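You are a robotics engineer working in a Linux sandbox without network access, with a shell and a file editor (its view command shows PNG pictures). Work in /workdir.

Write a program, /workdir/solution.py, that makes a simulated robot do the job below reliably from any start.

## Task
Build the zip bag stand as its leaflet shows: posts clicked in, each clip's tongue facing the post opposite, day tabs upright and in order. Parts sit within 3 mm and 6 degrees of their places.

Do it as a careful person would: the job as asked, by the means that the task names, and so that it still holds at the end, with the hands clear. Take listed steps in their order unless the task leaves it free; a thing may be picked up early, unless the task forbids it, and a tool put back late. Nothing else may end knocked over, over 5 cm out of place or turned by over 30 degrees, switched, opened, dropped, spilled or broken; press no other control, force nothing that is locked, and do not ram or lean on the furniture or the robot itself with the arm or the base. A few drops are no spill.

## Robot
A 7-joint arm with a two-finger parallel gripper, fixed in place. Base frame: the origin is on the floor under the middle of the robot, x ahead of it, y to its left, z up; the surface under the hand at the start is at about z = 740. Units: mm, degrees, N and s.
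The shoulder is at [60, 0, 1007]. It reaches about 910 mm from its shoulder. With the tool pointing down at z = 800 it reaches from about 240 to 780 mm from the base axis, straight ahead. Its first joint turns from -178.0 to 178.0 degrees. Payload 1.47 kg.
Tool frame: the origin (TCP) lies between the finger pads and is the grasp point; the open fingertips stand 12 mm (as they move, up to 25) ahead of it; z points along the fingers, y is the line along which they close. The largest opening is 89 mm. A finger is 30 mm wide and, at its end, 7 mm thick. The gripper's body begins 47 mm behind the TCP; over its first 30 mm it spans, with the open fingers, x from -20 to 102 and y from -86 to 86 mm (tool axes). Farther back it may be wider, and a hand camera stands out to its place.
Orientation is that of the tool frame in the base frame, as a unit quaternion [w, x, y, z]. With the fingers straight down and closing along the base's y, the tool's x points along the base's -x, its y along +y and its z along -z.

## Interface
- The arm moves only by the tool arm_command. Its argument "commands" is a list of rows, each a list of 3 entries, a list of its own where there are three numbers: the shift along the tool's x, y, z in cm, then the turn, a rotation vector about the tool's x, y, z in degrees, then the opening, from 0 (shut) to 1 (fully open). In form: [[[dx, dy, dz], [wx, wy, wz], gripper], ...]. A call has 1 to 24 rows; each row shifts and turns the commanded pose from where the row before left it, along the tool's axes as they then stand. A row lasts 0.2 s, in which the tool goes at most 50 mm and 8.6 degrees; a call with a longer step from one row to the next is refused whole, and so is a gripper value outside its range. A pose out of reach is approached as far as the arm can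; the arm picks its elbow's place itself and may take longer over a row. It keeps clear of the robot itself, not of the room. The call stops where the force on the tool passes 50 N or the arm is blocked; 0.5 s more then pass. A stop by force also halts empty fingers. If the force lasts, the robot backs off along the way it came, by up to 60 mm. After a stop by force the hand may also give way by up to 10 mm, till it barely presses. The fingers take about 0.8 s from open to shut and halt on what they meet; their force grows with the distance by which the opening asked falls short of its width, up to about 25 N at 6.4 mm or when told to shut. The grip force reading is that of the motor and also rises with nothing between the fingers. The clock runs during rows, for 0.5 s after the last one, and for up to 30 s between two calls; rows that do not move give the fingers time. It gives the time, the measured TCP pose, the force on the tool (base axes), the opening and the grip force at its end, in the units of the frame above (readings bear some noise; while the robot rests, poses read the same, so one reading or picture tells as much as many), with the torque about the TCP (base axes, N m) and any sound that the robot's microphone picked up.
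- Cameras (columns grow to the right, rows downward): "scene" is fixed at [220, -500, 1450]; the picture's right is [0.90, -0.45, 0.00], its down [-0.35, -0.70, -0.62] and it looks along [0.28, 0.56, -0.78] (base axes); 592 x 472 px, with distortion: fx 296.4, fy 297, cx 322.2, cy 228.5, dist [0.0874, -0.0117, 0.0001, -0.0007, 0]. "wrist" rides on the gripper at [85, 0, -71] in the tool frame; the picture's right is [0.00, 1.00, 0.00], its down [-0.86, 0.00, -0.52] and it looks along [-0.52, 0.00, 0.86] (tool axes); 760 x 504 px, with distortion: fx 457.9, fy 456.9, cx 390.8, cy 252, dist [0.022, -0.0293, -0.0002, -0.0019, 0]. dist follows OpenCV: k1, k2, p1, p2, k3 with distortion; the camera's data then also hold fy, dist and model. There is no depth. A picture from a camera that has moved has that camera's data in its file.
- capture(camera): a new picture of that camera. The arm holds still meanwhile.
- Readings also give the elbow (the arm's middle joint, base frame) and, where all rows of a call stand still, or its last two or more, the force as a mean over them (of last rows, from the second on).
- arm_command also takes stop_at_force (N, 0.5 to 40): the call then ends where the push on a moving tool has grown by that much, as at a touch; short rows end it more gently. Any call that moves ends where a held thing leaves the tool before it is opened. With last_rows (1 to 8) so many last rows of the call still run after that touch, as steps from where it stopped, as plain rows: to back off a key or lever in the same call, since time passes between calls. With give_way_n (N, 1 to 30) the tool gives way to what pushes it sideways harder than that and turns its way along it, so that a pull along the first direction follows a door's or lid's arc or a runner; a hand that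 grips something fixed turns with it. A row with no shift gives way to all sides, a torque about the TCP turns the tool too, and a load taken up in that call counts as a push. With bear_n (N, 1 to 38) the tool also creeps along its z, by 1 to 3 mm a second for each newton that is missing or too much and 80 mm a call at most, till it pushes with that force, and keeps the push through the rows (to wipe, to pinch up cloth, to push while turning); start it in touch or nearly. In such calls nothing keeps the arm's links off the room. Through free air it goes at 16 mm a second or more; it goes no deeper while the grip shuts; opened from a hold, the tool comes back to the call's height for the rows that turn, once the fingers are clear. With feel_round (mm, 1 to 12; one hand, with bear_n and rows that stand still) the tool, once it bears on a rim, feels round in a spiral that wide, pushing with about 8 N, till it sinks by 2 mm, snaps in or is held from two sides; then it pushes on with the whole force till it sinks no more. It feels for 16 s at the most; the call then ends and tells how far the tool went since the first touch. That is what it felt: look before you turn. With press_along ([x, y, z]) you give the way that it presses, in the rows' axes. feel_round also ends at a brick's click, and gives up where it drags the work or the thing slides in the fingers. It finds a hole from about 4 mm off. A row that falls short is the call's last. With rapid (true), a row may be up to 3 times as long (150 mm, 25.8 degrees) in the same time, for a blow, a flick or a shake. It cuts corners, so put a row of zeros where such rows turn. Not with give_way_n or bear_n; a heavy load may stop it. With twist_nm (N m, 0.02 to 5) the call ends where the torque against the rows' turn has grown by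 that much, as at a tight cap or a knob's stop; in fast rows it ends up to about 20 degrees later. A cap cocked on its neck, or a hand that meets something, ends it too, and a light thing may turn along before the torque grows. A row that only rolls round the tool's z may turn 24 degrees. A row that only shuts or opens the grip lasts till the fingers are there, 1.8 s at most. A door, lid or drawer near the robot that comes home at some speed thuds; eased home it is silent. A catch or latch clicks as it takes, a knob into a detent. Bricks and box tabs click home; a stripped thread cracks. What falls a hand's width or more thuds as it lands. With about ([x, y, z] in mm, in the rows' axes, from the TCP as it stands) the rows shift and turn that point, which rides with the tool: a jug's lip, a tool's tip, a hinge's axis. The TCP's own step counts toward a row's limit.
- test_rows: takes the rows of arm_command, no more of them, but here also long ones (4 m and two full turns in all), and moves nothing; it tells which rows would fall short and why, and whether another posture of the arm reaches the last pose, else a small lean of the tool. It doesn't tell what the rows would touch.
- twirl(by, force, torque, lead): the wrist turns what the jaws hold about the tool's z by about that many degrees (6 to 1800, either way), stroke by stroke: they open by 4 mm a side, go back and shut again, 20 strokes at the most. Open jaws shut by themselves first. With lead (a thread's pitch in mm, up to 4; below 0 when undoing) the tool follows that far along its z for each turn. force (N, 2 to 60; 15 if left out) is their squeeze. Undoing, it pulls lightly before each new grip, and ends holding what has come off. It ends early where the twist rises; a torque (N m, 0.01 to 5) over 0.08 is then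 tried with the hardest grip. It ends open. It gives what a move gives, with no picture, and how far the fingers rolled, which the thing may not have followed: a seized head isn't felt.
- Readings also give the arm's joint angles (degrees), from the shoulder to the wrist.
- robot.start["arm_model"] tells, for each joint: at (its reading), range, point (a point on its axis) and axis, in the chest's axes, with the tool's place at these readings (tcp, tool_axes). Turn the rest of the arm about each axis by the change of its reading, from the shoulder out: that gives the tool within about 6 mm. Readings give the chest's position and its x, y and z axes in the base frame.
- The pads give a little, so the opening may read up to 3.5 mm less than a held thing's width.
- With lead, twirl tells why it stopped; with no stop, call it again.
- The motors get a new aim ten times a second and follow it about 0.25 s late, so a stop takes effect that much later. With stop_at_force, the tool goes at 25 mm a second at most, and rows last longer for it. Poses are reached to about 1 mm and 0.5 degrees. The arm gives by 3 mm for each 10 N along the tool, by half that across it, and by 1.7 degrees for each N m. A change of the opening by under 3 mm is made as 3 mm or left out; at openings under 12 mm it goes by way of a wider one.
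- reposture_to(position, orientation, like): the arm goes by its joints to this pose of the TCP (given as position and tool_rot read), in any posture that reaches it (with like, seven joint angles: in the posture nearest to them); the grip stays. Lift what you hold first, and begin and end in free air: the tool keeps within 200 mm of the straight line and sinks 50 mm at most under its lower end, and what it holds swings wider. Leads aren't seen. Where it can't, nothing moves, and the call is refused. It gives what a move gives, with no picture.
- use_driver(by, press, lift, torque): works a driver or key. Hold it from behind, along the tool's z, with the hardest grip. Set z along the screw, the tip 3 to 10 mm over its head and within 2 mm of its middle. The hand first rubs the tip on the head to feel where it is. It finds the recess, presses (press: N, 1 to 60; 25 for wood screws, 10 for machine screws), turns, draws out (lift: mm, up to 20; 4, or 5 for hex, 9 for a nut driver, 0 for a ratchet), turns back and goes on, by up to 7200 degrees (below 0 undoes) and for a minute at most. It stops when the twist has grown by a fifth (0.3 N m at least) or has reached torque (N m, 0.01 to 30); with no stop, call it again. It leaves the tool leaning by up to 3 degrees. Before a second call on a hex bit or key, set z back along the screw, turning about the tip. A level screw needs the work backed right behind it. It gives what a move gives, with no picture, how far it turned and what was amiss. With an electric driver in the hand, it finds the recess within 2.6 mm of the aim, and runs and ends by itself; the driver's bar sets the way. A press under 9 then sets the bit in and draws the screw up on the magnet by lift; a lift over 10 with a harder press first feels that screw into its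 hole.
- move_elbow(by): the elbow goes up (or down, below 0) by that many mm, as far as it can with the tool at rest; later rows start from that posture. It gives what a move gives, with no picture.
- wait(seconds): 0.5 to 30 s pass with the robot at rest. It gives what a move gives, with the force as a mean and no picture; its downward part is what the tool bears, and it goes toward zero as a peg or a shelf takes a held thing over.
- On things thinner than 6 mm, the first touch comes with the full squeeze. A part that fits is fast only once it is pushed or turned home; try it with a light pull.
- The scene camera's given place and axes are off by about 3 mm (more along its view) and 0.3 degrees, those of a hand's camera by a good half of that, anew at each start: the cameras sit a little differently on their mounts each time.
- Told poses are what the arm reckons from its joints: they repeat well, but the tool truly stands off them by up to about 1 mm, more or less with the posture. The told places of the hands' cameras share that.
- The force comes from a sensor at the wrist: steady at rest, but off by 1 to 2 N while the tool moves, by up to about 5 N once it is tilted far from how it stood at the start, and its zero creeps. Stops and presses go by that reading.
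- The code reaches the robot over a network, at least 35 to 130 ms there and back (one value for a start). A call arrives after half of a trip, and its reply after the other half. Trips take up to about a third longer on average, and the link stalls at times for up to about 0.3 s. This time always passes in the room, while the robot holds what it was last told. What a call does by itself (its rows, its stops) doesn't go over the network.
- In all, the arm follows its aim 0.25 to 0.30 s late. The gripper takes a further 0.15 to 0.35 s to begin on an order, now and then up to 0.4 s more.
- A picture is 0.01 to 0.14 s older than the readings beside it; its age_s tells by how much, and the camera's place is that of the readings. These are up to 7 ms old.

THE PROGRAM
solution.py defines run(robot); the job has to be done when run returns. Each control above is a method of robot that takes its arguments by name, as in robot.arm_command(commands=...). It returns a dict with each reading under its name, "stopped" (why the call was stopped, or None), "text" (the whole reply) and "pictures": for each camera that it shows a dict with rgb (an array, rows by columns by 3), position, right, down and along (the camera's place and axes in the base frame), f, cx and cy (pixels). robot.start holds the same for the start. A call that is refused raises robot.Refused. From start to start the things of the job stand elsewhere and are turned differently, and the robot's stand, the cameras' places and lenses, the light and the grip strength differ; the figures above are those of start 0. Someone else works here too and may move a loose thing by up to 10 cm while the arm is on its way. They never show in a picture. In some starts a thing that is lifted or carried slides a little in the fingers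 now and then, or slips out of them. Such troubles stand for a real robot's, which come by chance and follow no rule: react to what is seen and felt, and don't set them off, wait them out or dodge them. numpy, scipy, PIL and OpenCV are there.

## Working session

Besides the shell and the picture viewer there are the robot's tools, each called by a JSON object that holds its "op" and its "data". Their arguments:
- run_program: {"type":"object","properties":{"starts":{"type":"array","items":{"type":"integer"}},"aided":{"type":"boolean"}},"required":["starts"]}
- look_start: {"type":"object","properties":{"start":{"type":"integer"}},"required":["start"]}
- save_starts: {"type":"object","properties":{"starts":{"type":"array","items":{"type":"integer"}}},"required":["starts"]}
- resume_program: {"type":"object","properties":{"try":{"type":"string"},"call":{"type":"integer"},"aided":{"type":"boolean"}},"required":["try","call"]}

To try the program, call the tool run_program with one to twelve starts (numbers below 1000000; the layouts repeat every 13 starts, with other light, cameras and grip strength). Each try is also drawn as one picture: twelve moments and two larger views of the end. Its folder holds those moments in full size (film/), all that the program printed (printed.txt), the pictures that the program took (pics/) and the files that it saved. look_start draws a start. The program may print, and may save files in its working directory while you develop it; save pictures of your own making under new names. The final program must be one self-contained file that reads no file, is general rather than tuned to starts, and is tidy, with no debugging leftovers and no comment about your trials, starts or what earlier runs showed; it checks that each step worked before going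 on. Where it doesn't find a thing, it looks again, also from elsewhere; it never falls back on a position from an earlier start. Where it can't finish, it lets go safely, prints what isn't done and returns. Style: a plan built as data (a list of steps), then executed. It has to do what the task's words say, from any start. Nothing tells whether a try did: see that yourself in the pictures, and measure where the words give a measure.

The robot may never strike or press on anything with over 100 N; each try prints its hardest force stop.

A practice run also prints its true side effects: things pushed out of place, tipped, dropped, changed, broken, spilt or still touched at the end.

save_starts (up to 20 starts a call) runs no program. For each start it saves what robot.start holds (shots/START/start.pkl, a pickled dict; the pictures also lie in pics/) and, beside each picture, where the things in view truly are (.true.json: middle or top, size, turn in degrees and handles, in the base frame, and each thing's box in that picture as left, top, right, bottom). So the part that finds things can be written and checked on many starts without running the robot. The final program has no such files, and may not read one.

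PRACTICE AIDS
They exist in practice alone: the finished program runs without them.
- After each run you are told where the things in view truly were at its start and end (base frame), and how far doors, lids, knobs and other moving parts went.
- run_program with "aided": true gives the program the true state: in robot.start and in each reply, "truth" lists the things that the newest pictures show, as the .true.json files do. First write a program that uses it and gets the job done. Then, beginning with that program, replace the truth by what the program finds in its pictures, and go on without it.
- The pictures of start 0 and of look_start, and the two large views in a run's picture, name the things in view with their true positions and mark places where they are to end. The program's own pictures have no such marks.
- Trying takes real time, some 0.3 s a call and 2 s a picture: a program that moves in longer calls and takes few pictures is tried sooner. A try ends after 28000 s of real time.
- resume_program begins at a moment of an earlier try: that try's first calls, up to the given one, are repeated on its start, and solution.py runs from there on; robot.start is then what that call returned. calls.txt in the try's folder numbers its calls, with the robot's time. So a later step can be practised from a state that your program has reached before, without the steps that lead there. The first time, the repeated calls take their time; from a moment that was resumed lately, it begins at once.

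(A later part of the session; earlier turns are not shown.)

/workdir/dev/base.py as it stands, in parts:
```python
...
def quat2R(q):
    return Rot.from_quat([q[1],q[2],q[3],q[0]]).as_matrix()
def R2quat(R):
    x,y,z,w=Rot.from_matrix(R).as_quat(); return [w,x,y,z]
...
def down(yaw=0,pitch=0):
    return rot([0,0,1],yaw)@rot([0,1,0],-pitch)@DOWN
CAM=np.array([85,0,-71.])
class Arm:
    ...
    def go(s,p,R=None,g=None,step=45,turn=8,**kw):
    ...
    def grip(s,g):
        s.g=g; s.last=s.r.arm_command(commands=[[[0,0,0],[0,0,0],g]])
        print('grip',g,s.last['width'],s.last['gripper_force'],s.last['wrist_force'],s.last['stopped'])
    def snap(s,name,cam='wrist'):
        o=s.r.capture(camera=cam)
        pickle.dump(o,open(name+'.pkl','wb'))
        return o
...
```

View /workdir/tmp/a.png

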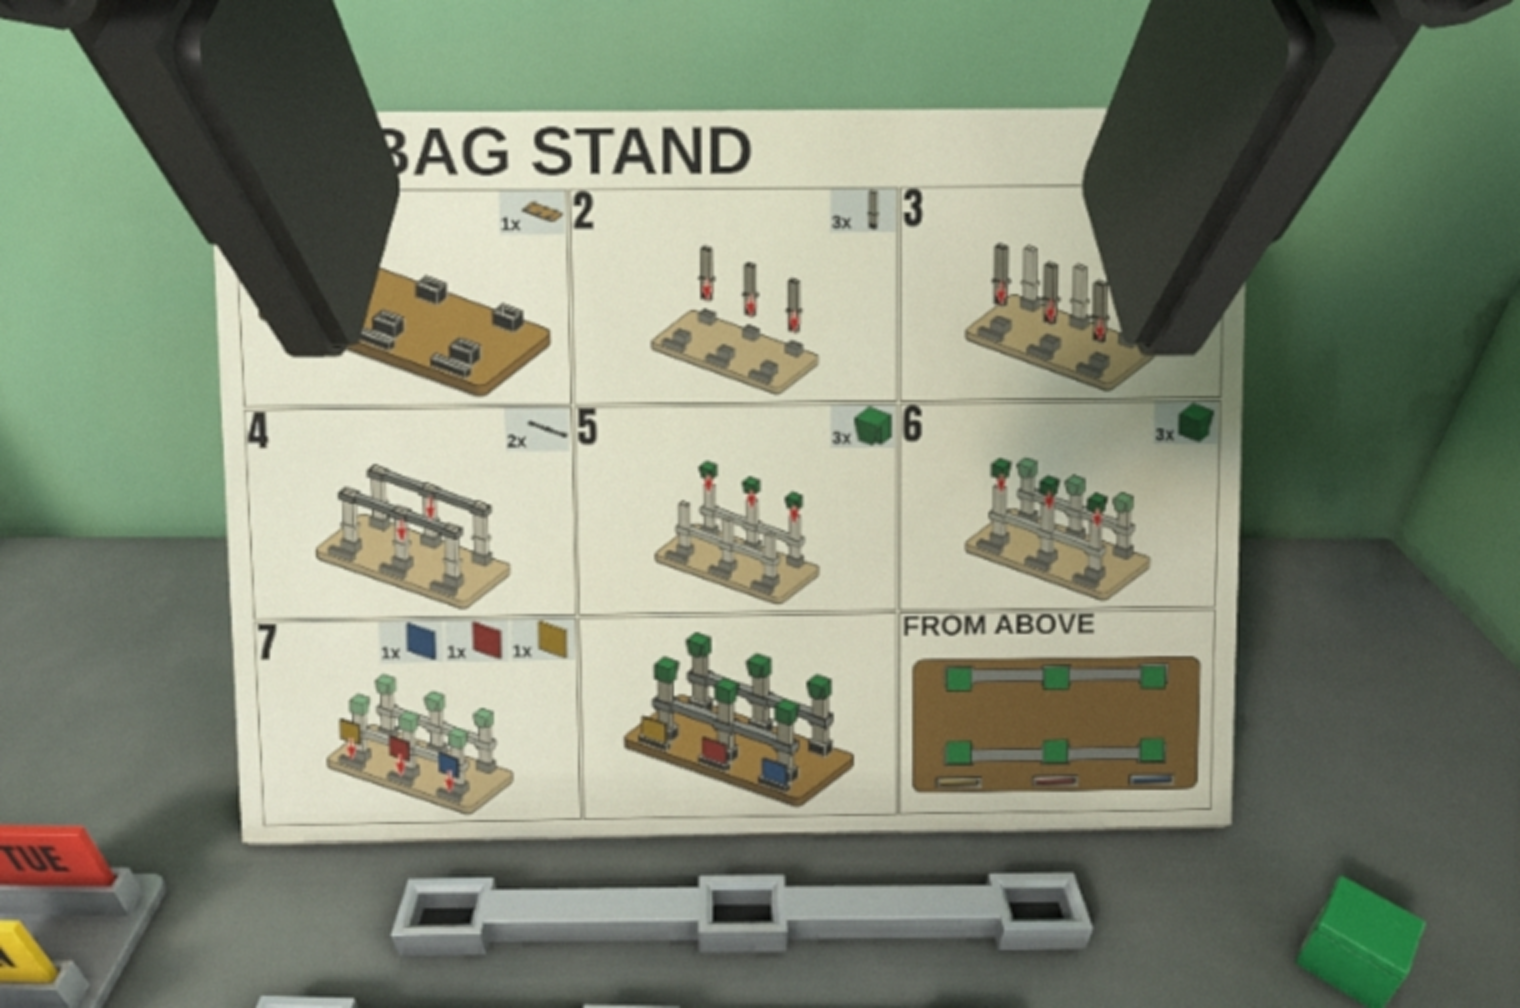

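View /workdir/tmp/b.png

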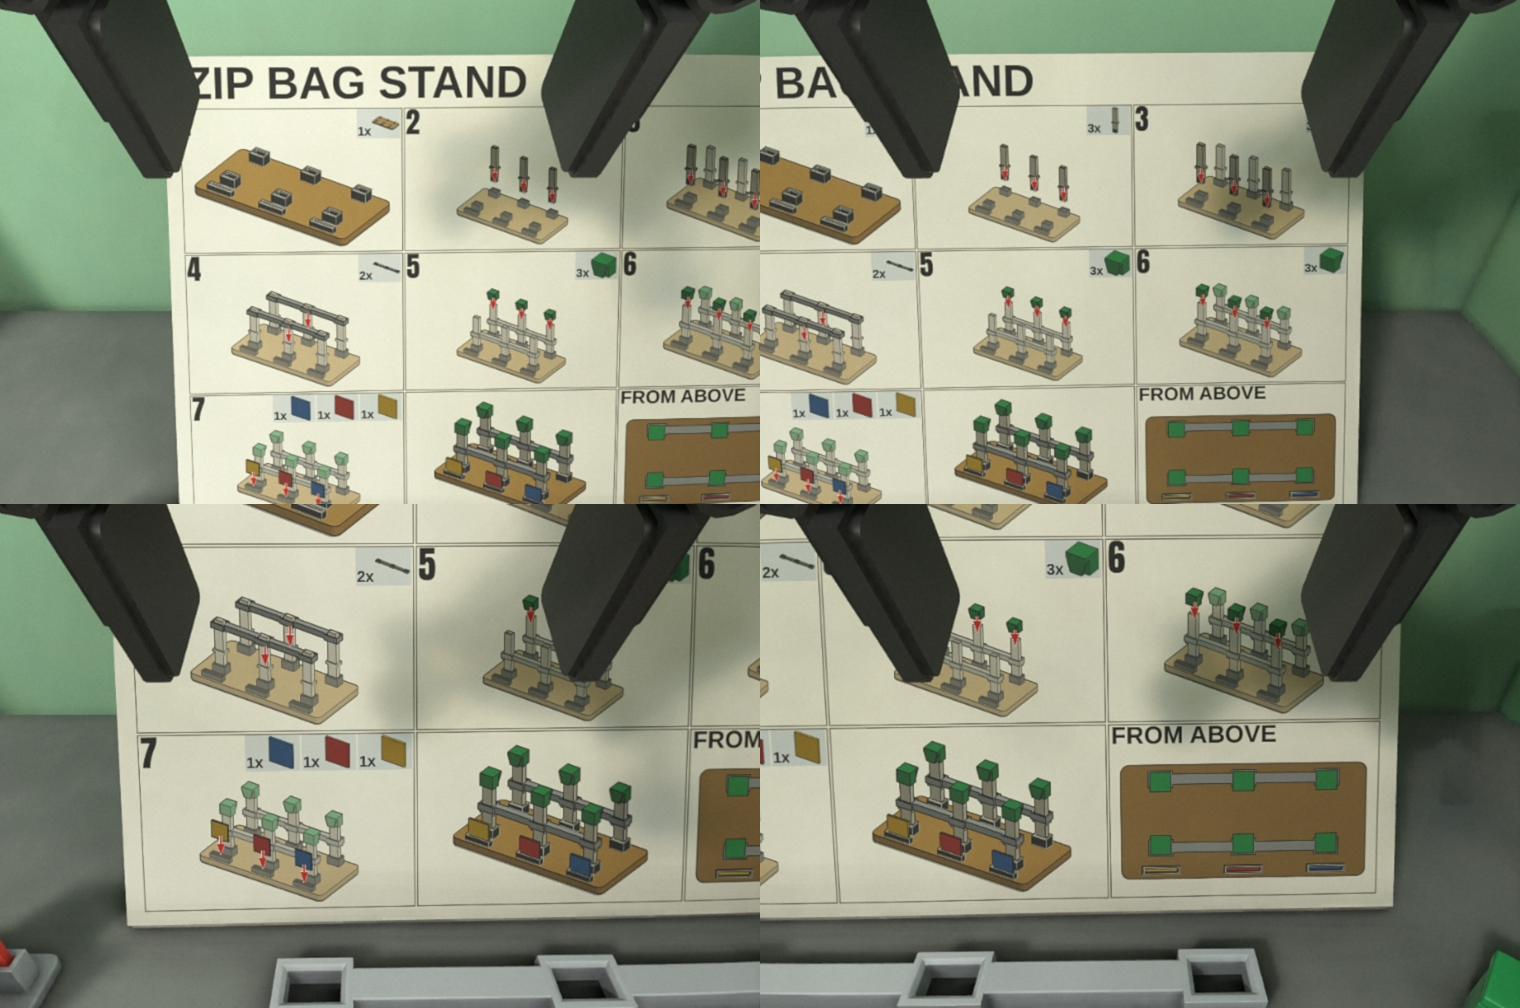

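View /workdir/tmp/c.png

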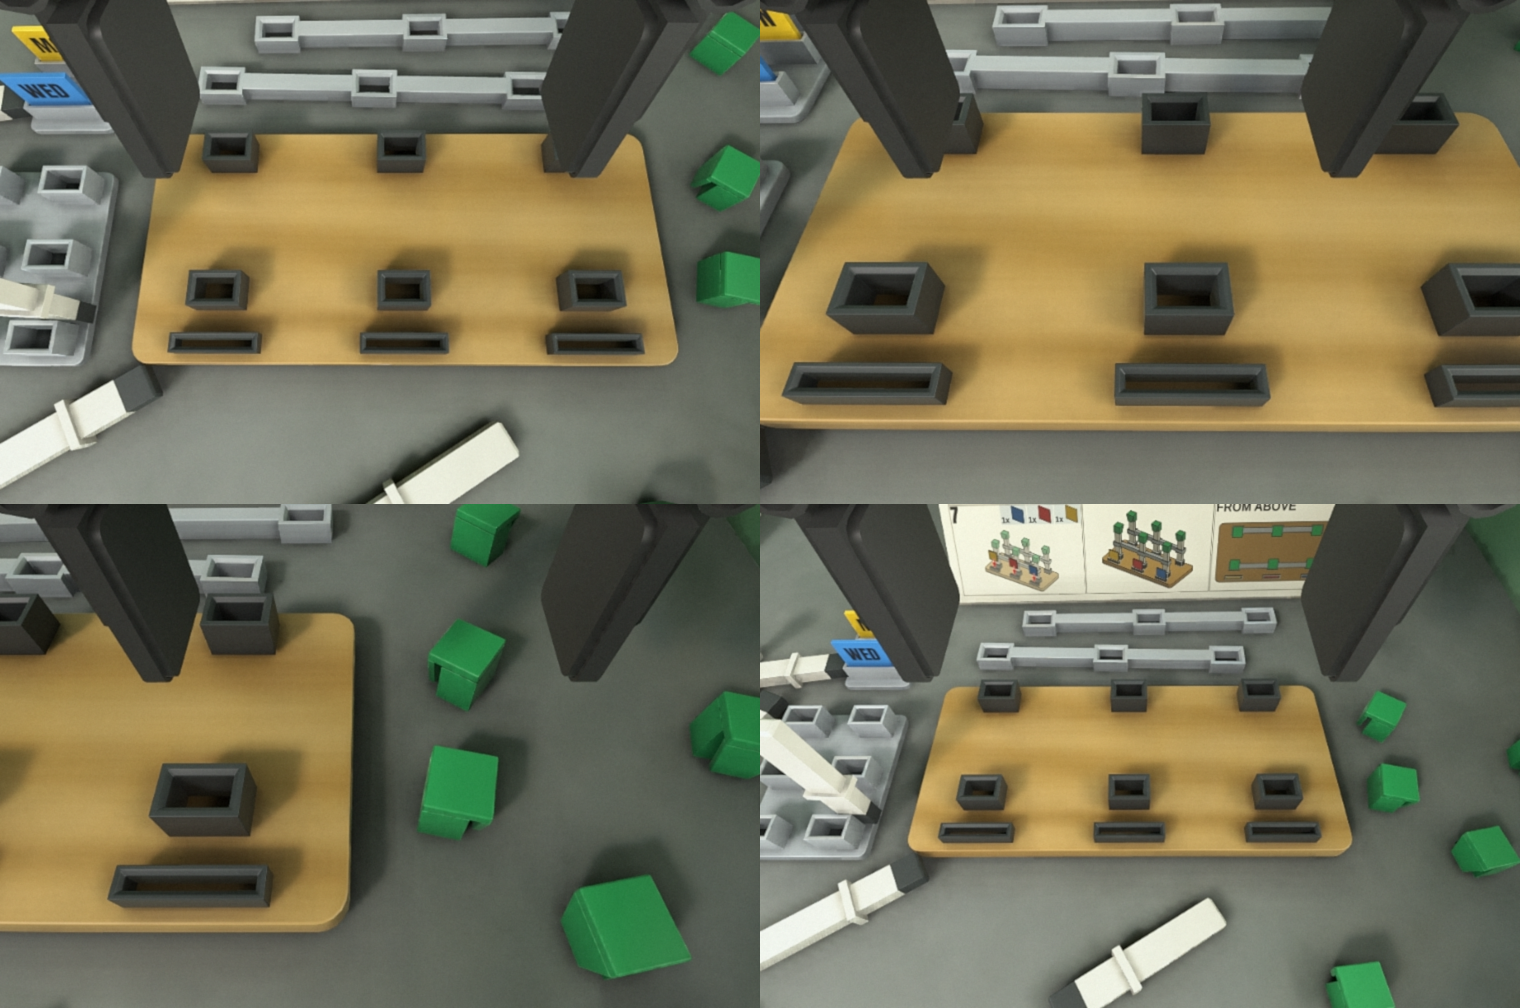

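```bash
cd /workdir; cat > dev/kin.py <<'E'
class Kinematics:
    def __init__(self, start):
        m = start["arm_model"]
        chest, axes = np.array(start["chest position"]), np.array(start["chest axes"]).T
        self.home = np.radians(m["at"])
        self.low, self.high = np.radians(m["range"]).T
        self.points = np.array(m["point"]) @ axes.T + chest
        self.axes = np.array(m["axis"]) @ axes.T
        self.axes /= np.linalg.norm(self.axes, axis=1, keepdims=True)
        self.tcp = np.array(start["position"], float)
        self.tool = quat2R(start["tool_rot"])
        self.cross = np.array([np.cross(np.eye(3), a) for a in self.axes])
    def forward(self, q):
        q = np.atleast_2d(q); n = len(q)
        R, t = np.tile(np.eye(3), (n, 1, 1)), np.zeros((n, 3))
        points, axes = np.empty((n, 7, 3)), np.empty((n, 7, 3))
        for j in range(7):
            points[:, j], axes[:, j] = R @ self.points[j] + t, R @ self.axes[j]
            a, K = (q[:, j] - self.home[j])[:, None, None], self.cross[j]
            R = R @ (np.eye(3) + np.sin(a) * K + (1 - np.cos(a)) * (K @ K))
            t = points[:, j] - R @ self.points[j]
        return R @ self.tcp + t, R @ self.tool, points, axes
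    def solve(self, p, R, q, steps=40, pull=0.0):
        q = np.array(q, float)
        for i in range(steps + 1):
            pc, Rc, points, axes = self.forward(q)
            err = np.hstack([(p - pc) / 300, Rot.from_matrix(R @ Rc.transpose(0, 2, 1)).as_rotvec()])
            size = np.linalg.norm(err, axis=1)
            if i == steps: break
            J = np.concatenate([np.cross(axes, pc[:, None] - points) / 300, axes], 2).transpose(0, 2, 1)
            inv = J.transpose(0, 2, 1) @ np.linalg.inv(J @ J.transpose(0, 2, 1) + 1e-3 * np.eye(6))
            dq = (inv @ (err * np.minimum(1, 0.5 / (size[:, None] + 1e-9)))[..., None])[..., 0]
            q = np.clip(q + dq, self.low, self.high)
        return q, size < 2e-3
    def postures(self, p, R):
        az = np.arctan2(p[1], p[0] - 60)
        seeds = [[az + s, -abs(s) * 0.4, -s * 0.75, 1.9, -s * 0.4, 1.3, j7] for s in (-1.6, -1.2, -0.8, -0.4, 0, 0.4, 0.8, 1.2, 1.6) for j7 in (-2.4, -0.8, 0.8, 2.4)]
        q, ok = self.solve(p, R, np.clip(seeds, self.low, self.high))
        return q[ok]
    def best(self,p,R,qnow):
        q=self.postures(p,R)
        if not len(q): return None
        margin=np.degrees(np.minimum(q-self.low,self.high-q).min(1))
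        elbow=self.forward(q)[2][:,3,2]
        cost=np.maximum(0,25-margin)*5-elbow*0.3+np.degrees(np.abs(q-qnow)).max(1)*0.1
        return q[np.argmin(cost)]
def jump(a,p,R):
    if not hasattr(a,'k'): a.k=Kinematics(a.r.start)
    p=np.array(p,float)
    q=a.k.best(p,R,np.radians(a.last['joint angles']))
    if q is None: print('no ik',p); return False
    t0=a.last['time_s']
    try: a.last=a.r.reposture_to(position=p.tolist(),orientation=R2quat(R),like=np.degrees(q).tolist())
    except a.r.Refused as e:
        print('refused',p,np.degrees(q).round(),e); return False
    print('jump',p.round(1),'->',a.p,'angerr %.2f'%np.degrees(Rot.from_matrix(a.R.T@R).magnitude()),a.last['stopped'],'F',a.last['wrist_force'],'like',np.degrees(q).round(),'q',a.last['joint angles'],'dt %.1f'%(a.last['time_s']-t0))
    return True
CAMROT=np.array([[0,1,0],[-0.8566,0,-0.5161],[-0.5161,0,0.8566]])
def view(target,dist,yaw,tilt):
    "camera looks at target from dist, heading yaw, tilt from vertical"
    R=down(yaw,tilt-31.07)
    c=np.array(target,float)-dist*(R@CAMROT[2])
    return c-R@CAM,R
E
cat > dev/e2.py <<'E'
def run(robot):
    a=Arm(robot)
    def V(name,*args):
        p,R=view(*args)
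        if a.p[2]<950: a.go([a.p[0],a.p[1],960])
        if jump(a,[p[0],p[1],max(p[2],960)],R):
            if p[2]<960: a.go(p,R)
            a.snap(name)
    for i,yaw in enumerate([6,51,96,186,-84,-39]):
        V(f'clip{i}',[420,-298,753],165,yaw,32)
    for i,yaw in enumerate([-60,30,120,210]):
        V(f'post{i}',[438,-158,750],190,yaw,25)
    for i,yaw in enumerate([0,90,-90,180]):
        V(f'base{i}',[600,-120,760],300,yaw,20)
    V('rack0',[560,90,800],260,0,40)
    V('rack1',[560,90,800],260,60,40)
    V('tab0',[720,95,770],230,0,40)
    V('rail0',[740,-150,750],220,0,25)
    V('room0',[500,-650,900],500,-90,70)
    V('room1',[800,-650,900],550,-50,70)
    V('room2',[300,-650,900],500,-110,70)
    V('room3',[1000,100,900],600,10,70)
    V('room4',[700,400,800],500,50,50)
    # gripper in front of the scene camera
    for i,(yaw,pitch) in enumerate([(0,0),(45,0),(90,0),(135,0),(180,0),(-90,0),(-27,-40),(153,40)]):
        if jump(a,[360,-250,1100],down(yaw,pitch)):
            a.snap(f'grip{i}','scene'); pickle.dump(a.last,open(f'gripstate{i}.pkl','wb'))
    for g in (0.75,0.5,0.25,0):
        a.grip(g); a.snap(f'open{int(g*100)}'); a.snap(f'opens{int(g*100)}','scene')
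E
cat dev/base.py dev/kin.py dev/e2.py > solution.py
```

```text
(no output)
```

{"op": "run_program", "data": {"starts": [0], "aided": true}}

```text
start 0: the program ran to its end; ended at 139 s after 102 calls; force stops 0; side effects: none; picture: runs/003_start0/film.png
truly, at the start (base frame, mm): grey rail middle [718.0, -132.0, 747.0], turned -91.0 degrees; grey rail middle [769.0, -171.0, 747.0], turned -89.0 degrees; green bag clip middle [567.0, -364.0, 753.0], turned -13.0 degrees; green bag clip middle [754.0, -400.0, 753.0], turned 47.0 degrees; green bag clip middle [596.0, -498.0, 753.0], turned -105.0 degrees; green bag clip middle [640.0, -375.0, 753.0], turned 146.0 degrees; green bag clip middle [512.0, -417.0, 753.0], turned -169.0 degrees; green bag clip middle [420.0, -298.0, 753.0], turned 96.0 degrees; yellow day tab middle [735.0, 95.0, 769.0], turned -90.0 degrees; red day tab middle [773.0, 95.0, 769.0], turned -90.0 degrees; blue day tab middle [697.0, 95.0, 769.0], turned -90.0 degrees; white post middle [699.0, 188.0, 749.0], turned -174.0 degrees; white post middle [471.0, 62.0, 749.0], turned -150.0 degrees; white post middle [545.0, 62.0, 813.0], turned 87.0 degrees; white post middle [387.0, 174.0, 749.0], turned 180.0 degrees; white post middle [438.0, -158.0, 749.0], turned 30.0 degrees
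truly, at the end (base frame, mm): grey rail middle [718.0, -132.0, 747.0], turned -91.0 degrees; grey rail middle [769.0, -171.0, 747.0], turned -89.0 degrees; green bag clip middle [567.0, -364.0, 753.0], turned -13.0 degrees; green bag clip middle [754.0, -400.0, 753.0], turned 47.0 degrees; green bag clip middle [596.0, -498.0, 753.0], turned -105.0 degrees; green bag clip middle [640.0, -375.0, 753.0], turned 146.0 degrees; green bag clip middle [512.0, -417.0, 753.0], turned -169.0 degrees; green bag clip middle [420.0, -298.0, 753.0], turned 96.0 degrees; white post middle [471.0, 62.0, 749.0], turned -150.0 degrees; white post middle [545.0, 62.0, 813.0], turned 87.0 degrees; white post middle [387.0, 174.0, 749.0], turned 180.0 degrees; white post middle [438.0, -158.0, 749.0], turned 30.0 degrees; white post middle [607.0, 206.0, 749.0], turned -112.0 degrees; bamboo stand base middle [593.0, -150.0, 759.0], turned -90.0 degrees
-0.8] like [-73.  -4.  51. 113. -38.  60. -95.] q [-69.9, -4.0, 48.4, 112.7, -38.7, 60.3, -94.5] dt 2.7
jump [ 538.9 -338.9 1086.3] -> [ 539.1 -339.2 1086.3] angerr 0.14 None F [0.6, 1.0, 0.2] like [ -32.   -4.   -1.  117.  -21.   31. -148.] q [-35.7, -3.7, 2.5, 117.2, -20.8, 30.5, -148.6] dt 2.8
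jump [ 422.8 -312.5 1069.2] -> [ 423.2 -312.7 1068.9] angerr 0.26 None F [-0.1, 1.7, -1.2] like [-54.  -6.  29. 114. -38.  72. -83.] q [-50.1, -6.2, 25.0, 114.3, -38.3, 71.6, -82.6] dt 2.2
jump [ 553.8   21.3 1103.4] -> [ 553.9   21.7 1103.3] angerr 0.17 None F [0.4, -0.6, 1.4] like [-33. -27.  30. 132.  35.  37. 147.] q [-34.1, -26.8, 30.6, 131.9, 35.7, 37.0, 146.1] dt 5.3
jump [ 520.3  185.8 1081.8] -> [ 520.5  185.9 1081.7] angerr 0.19 None F [0.2, -0.6, 0.7] like [ -7. -10.  23. 114.  17.  61. 140.] q [-6.8, -10.4, 22.7, 113.6, 16.4, 60.9, 140.1] dt 1.4
jump [ 360. -250. 1100.] -> [ 358.4 -250.6 1099.9] angerr 0.43 None F [0.0, -0.1, 0.2] like [-40. -17.   0. 112.   0.  84. 140.] q [-39.5, -16.9, -0.5, 112.4, 0.2, 84.4, 140.0] dt 1.5
jump [ 360. -250. 1100.] -> [ 360.1 -250.3 1100.1] angerr 0.14 None F [0.1, 0.1, 0.1] like [-30. -17.  -8. 112.  -2.  85.  97.] q [-30.1, -16.8, -8.1, 112.1, -2.3, 84.7, 97.4] dt 1.8
jump [ 360. -250. 1100.] -> [ 359.8 -249.8 1100. ] angerr 0.16 None F [0.1, 0.0, 0.2] like [-27. -17. -11. 112.  -3.  85.  53.] q [-24.3, -17.3, -12.8, 112.3, -3.8, 84.6, 53.6] dt 1.8
jump [ 360. -250. 1100.] -> [ 360.1 -249.9 1100. ] angerr 0.18 None F [0.1, 0.2, 0.1] like [-30. -17.  -8. 112.  -2.  85.   7.] q [-30.3, -16.9, -7.9, 112.2, -2.2, 84.5, 7.4] dt 1.8
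jump [ 360. -250. 1100.] -> [ 359.9 -249.4 1099.8] angerr 0.16 None F [0.1, 0.1, 0.2] like [-27. -17. -11. 112.  -3.  85. -37.] q [-24.0, -17.2, -13.1, 112.1, -3.8, 84.7, -36.2] dt 1.8
jump [ 360. -250. 1100.] -> [ 359.7 -249.4 1099.7] angerr 0.26 None F [0.1, 0.2, 0.2] like [ -30.  -17.   -8.  112.   -2.   84. -128.] q [-26.3, -17.0, -11.3, 112.1, -3.1, 84.8, -126.8] dt 2.6
jump [ 360. -250. 1100.] -> [ 359.9 -250.2 1099.9] angerr 0.12 None F [-0.7, 0.3, 0.0] like [ 10.  33. -68.  73.   9. 129. 146.] q [10.2, 33.0, -68.7, 72.7, 9.5, 128.5, 146.2] dt 6.3
jump [ 360. -250. 1100.] -> [ 359.7 -249.4 1100.3] angerr 0.12 None F [-0.7, 0.4, -0.1] like [-42.  19.   9.  73.  -8. 128.  -9.] q [-41.3, 18.7, 7.7, 72.8, -8.4, 128.4, -9.0] dt 4.0
grip 0.75 66.8 0.0 [-0.7, 0.3, 0.0] None
grip 0.5 44.7 0.0 [-0.8, 0.2, 0.0] None
grip 0.25 22.1 0.0 [-0.6, 0.4, 0.0] None
grip 0 0.0 20.2 [-0.5, 0.3, -0.1] None
```

```bash
cd /workdir; grep -n -i "refused\|no ik" runs/003_start0/printed.txt; cat > dev/util.py <<'E'
import pickle,numpy as np,cv2,json
def load(run,name,cam=None):
    o=pickle.load(open(f'/workdir/runs/{run}/{name}.pkl','rb'))
    p=o['pictures']; return p[cam] if cam else list(p.values())[0]
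def truth(run,name):
    return pickle.load(open(f'/workdir/runs/{run}/{name}.pkl','rb'))['truth']
def bgr(p): return np.ascontiguousarray(p['rgb'][...,::-1])
def KD(p): return np.array([[p['f'],0,p['cx']],[0,p.get('fy',p['f']),p['cy']],[0,0,1.]]),np.array(p.get('dist',np.zeros(5)),float)
def proj(p,X):
    K,D=KD(p); R=np.array([p['right'],p['down'],p['along']])
    Xc=(np.array(X,float).reshape(-1,3)-p['position'])@R.T
    return cv2.projectPoints(Xc,np.zeros(3),np.zeros(3),K,D)[0].reshape(-1,2)
def ray(p,uv):
    K,D=KD(p); R=np.array([p['right'],p['down'],p['along']])
    n=cv2.undistortPoints(np.array(uv,float).reshape(-1,1,2),K,D).reshape(-1,2)
    d=np.c_[n,np.ones(len(n))]@R; return d/np.linalg.norm(d,axis=1,keepdims=True)
def onz(p,uv,z):
    d=ray(p,uv); return p['position']+d*((z-p['position'][2])/d[:,2])[:,None]
def tri(obs):
    A=np.zeros((3,3));b=np.zeros(3)
    for p,uv in obs:
        d=ray(p,uv)[0];M=np.eye(3)-np.outer(d,d);A+=M;b+=M@p['position']
    X=np.linalg.solve(A,b); return X,[np.round(proj(p,X)[0]-uv,1) for p,uv in obs]
def grid(ims,n):
    h=max(i.shape[0] for i in ims);w=max(i.shape[1] for i in ims)
    ims=[cv2.copyMakeBorder(i,0,h-i.shape[0],0,w-i.shape[1],0) for i in ims]
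    while len(ims)%n: ims.append(np.zeros_like(ims[0]))
    return np.vstack([np.hstack(ims[i:i+n]) for i in range(0,len(ims),n)])
def zoom(im,c,r,s):
    M=np.array([[s,0,s*(r-c[0])],[0,s,s*(r-c[1])]],float)
    return cv2.warpAffine(im,M,(int(2*r*s),int(2*r*s)),flags=cv2.INTER_CUBIC)
E
python3 - <<'E'
import sys; sys.path.insert(0,'dev')
from util import *
r='003_start0'
ims=[]
for i in range(6):
    p=load(r,f'clip{i}'); c=proj(p,[420,-298,753])[0]
    ims.append(cv2.rotate(zoom(bgr(p),c,80,3.2),cv2.ROTATE_180))
cv2.imwrite('tmp/a.png',grid(ims,3))
ims=[cv2.rotate(bgr(load(r,f'room{i}')),cv2.ROTATE_180) for i in range(5)]+[cv2.rotate(bgr(load(r,f'rack1')),cv2.ROTATE_180)]
cv2.imwrite('tmp/b.png',grid(ims,2))
ims=[]
for i in range(8):
    p=load(r,f'grip{i}'); c=proj(p,[360,-250,1180])[0]
    ims.append(zoom(bgr(p),c,130,1.8))
cv2.imwrite('tmp/c.png',grid(ims,4))
print([t for t in truth(r,'base0') if 'base' in t['name'] or 'rack' in t['name']])
names=set()
import glob
for f in glob.glob('runs/003_start0/*.pkl'):
    for t in pickle.load(open(f,'rb'))['truth']:
        if t['name'] not in names: names.add(t['name']); print(t)
E
```

```text
48:no ik [ 724.0377987 -150.         960.       ]
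[]
{'name': 'grey rail', 'centre': [718.0, -132.0, 747.0], 'size': [264.0, 24.0, 14.0], 'yaw': -91.0, 'tilt': 0, 'foot_top_z': [740.0, 754.0]}
{'name': 'green bag clip', 'centre': [567.0, -364.0, 753.0], 'size': [29.0, 27.0, 27.0], 'yaw': -13.0, 'tilt': 0, 'foot_top_z': [740.0, 767.0]}
{'name': 'yellow day tab', 'centre': [735.0, 95.0, 769.0], 'size': [45.0, 4.0, 46.0], 'yaw': -90.0, 'tilt': 0, 'foot_top_z': [746.0, 792.0]}
{'name': 'red day tab', 'centre': [773.0, 95.0, 769.0], 'size': [45.0, 4.0, 46.0], 'yaw': -90.0, 'tilt': 0, 'foot_top_z': [746.0, 792.0]}
{'name': 'blue day tab', 'centre': [697.0, 95.0, 769.0], 'size': [45.0, 4.0, 46.0], 'yaw': -90.0, 'tilt': 0, 'foot_top_z': [746.0, 792.0]}
{'name': 'white post', 'centre': [699.0, 188.0, 749.0], 'size': [30.0, 18.0, 130.0], 'yaw': -174.0, 'tilt': 93, 'foot_top_z': [737.0, 761.0]}
{'name': 'bamboo stand base', 'centre': [593.0, -150.0, 759.0], 'size': [340.0, 160.0, 38.0], 'yaw': -90.0, 'tilt': 0, 'foot_top_z': [740.0, 778.0]}
```

View /workdir/tmp/a.png

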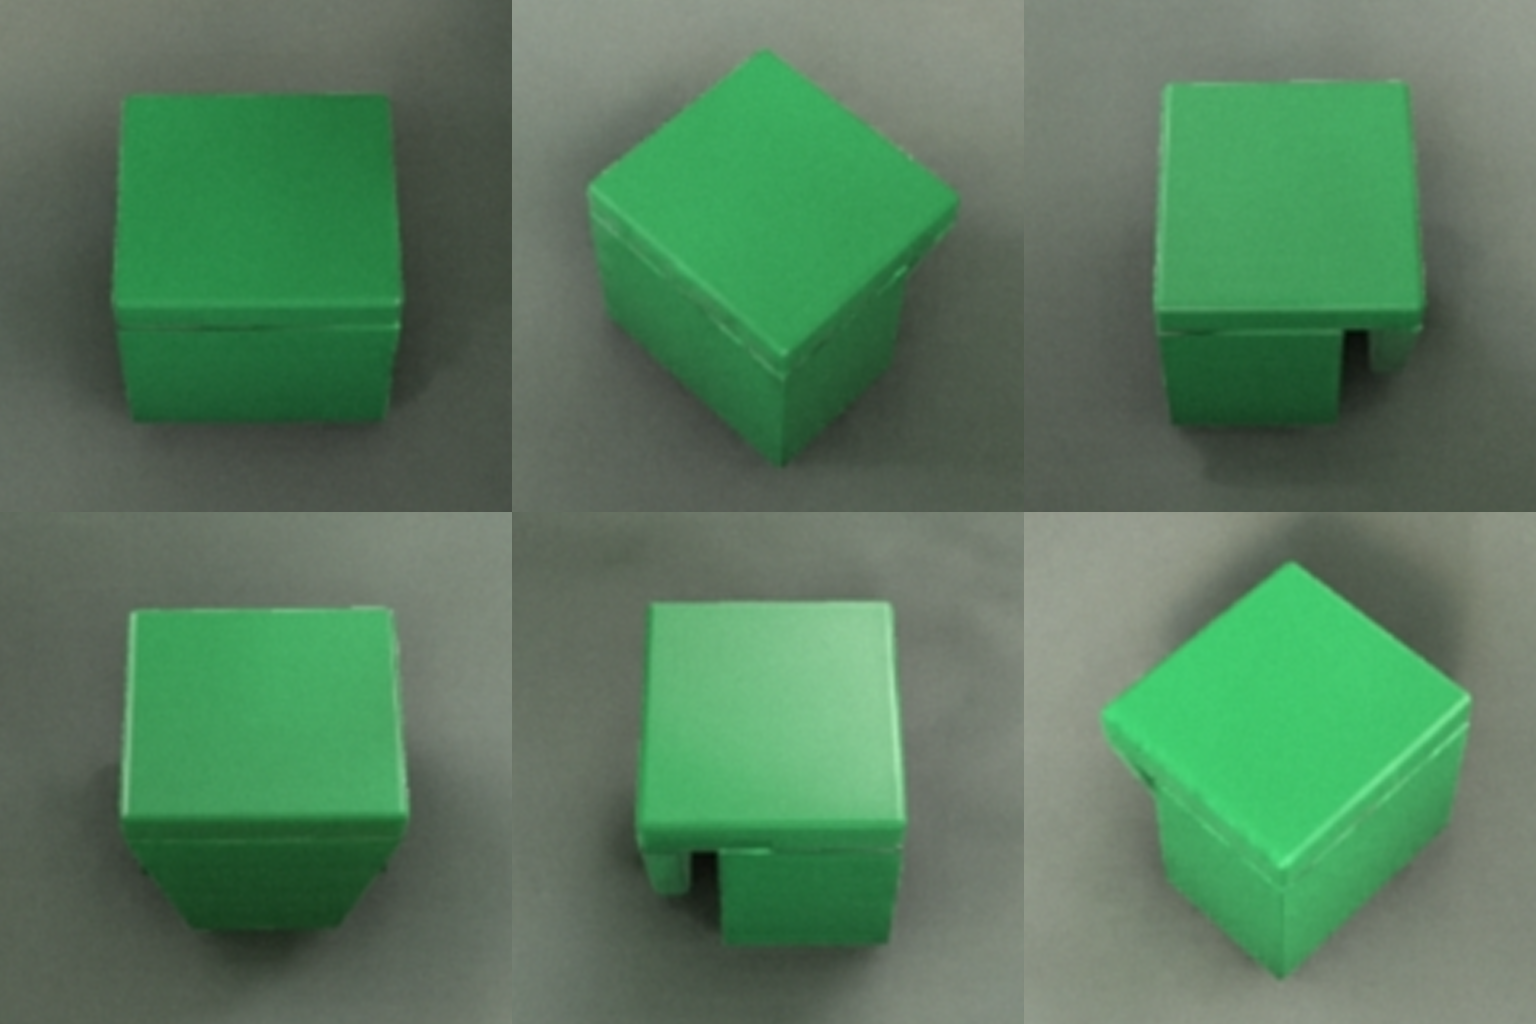

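View /workdir/tmp/b.png

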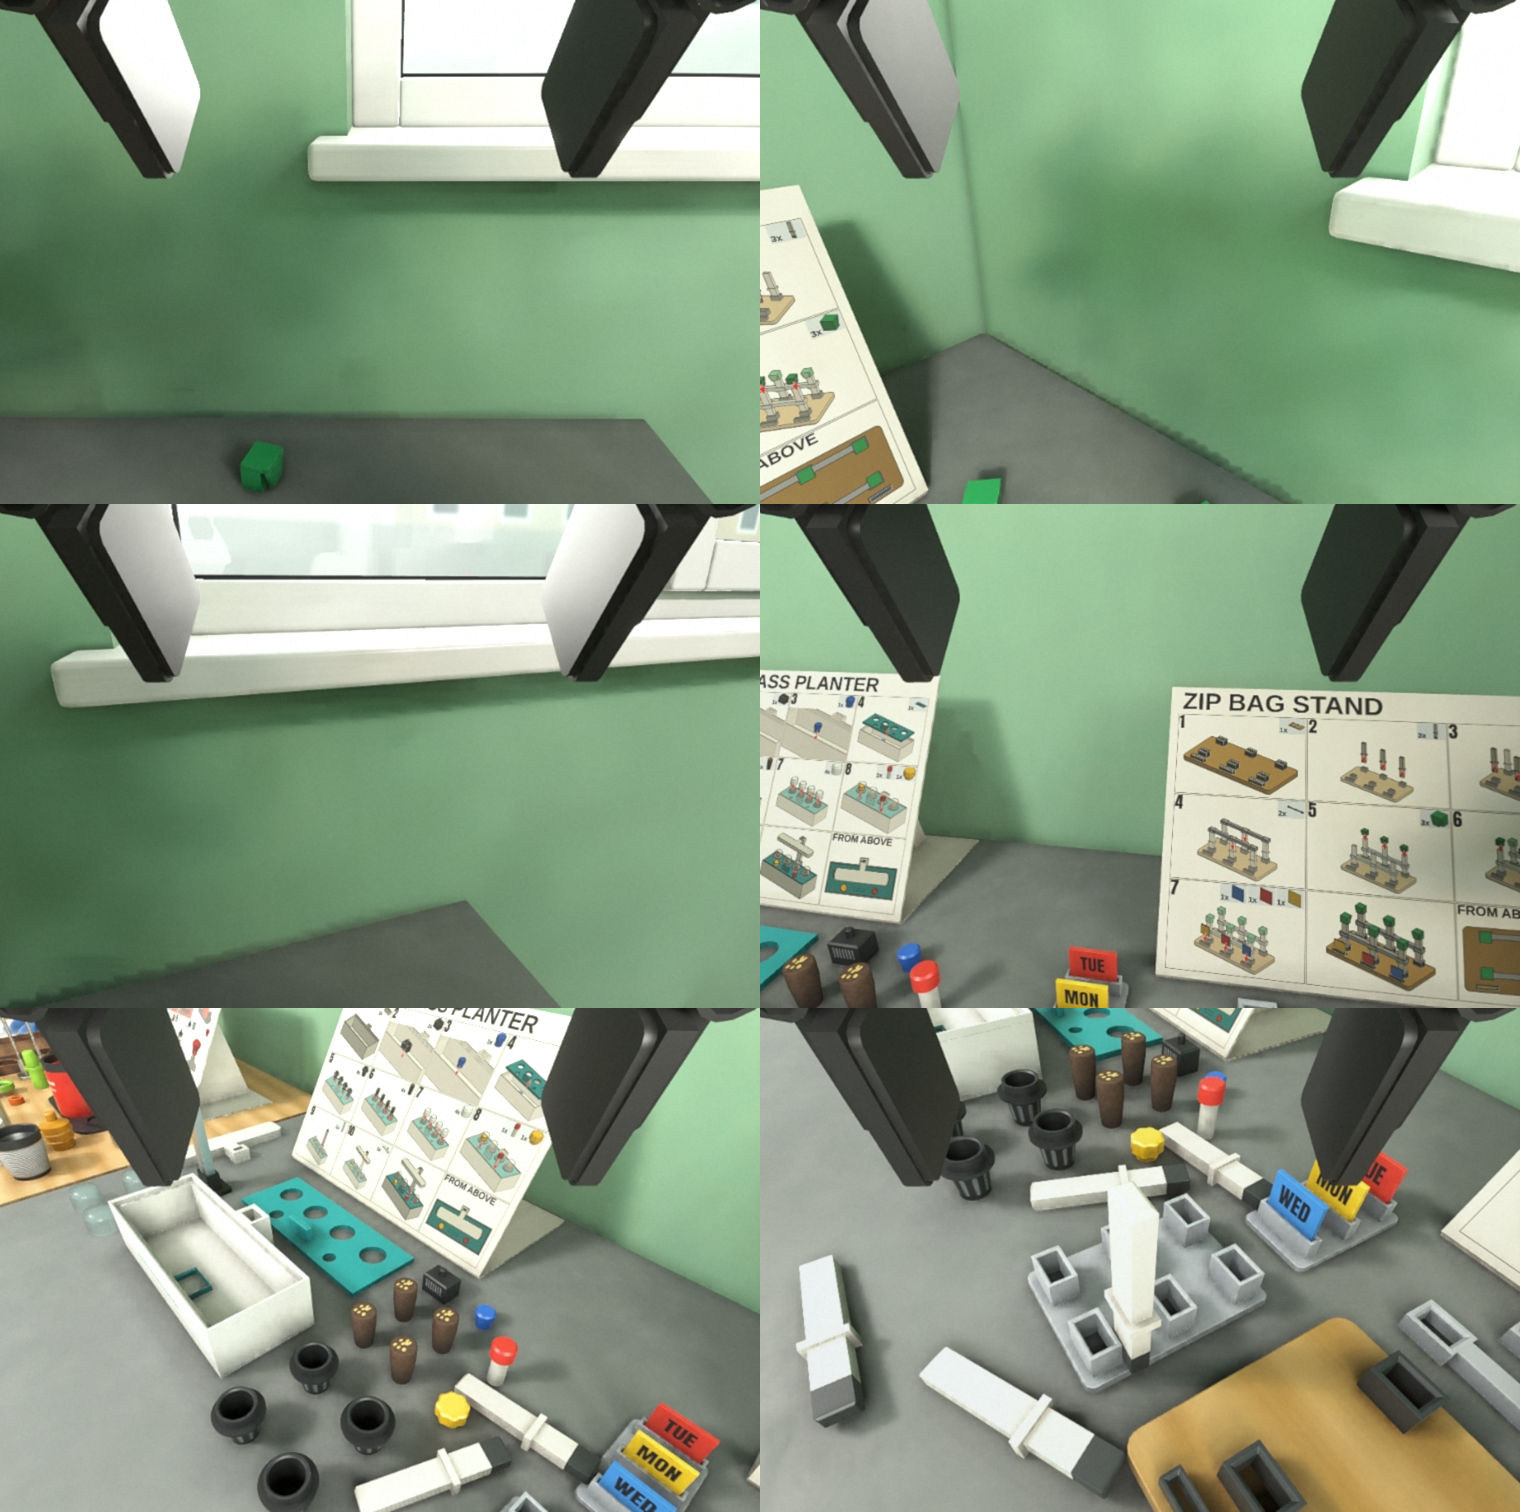

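View /workdir/tmp/c.png

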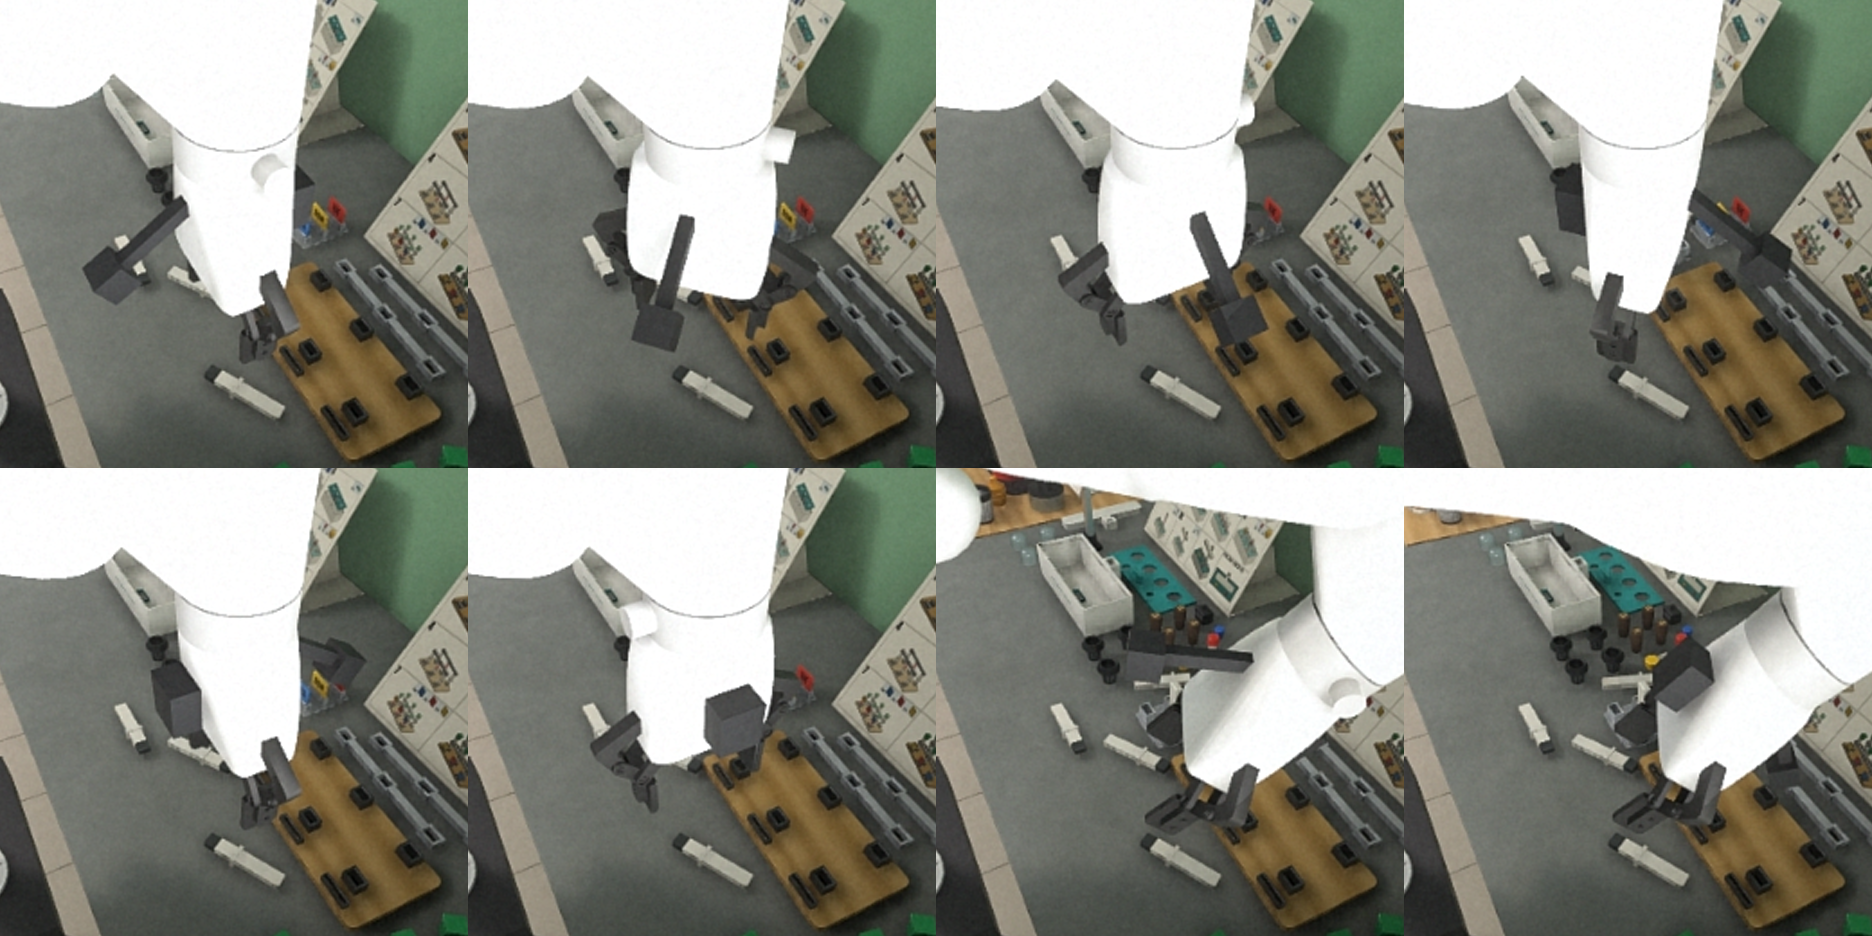

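```bash
cd /workdir; python3 - <<'E'
import sys; sys.path.insert(0,'dev')
from util import *
r='003_start0'
ims=[]
for i in range(4):
    p=load(r,f'post{i}'); c=proj(p,[438,-158,750])[0]
    ims.append(zoom(bgr(p),c,190,2))
cv2.imwrite('tmp/a.png',grid(ims,2))
ims=[bgr(load(r,n)) for n in ['base0','base1','rail0','tab0','open25','open0']]
cv2.imwrite('tmp/b.png',grid(ims,2))
E
```

```text
Traceback (most recent call last):
  File "<stdin>", line 9, in <module>
  File "/workdir/dev/util.py", line 3, in load
    o=pickle.load(open(f'/workdir/runs/{run}/{name}.pkl','rb'))
                  ~~~~^^^^^^^^^^^^^^^^^^^^^^^^^^^^^^^^^^^^^^^^
FileNotFoundError: [Errno 2] No such file or directory: '/workdir/runs/003_start0/rail0.pkl'
```

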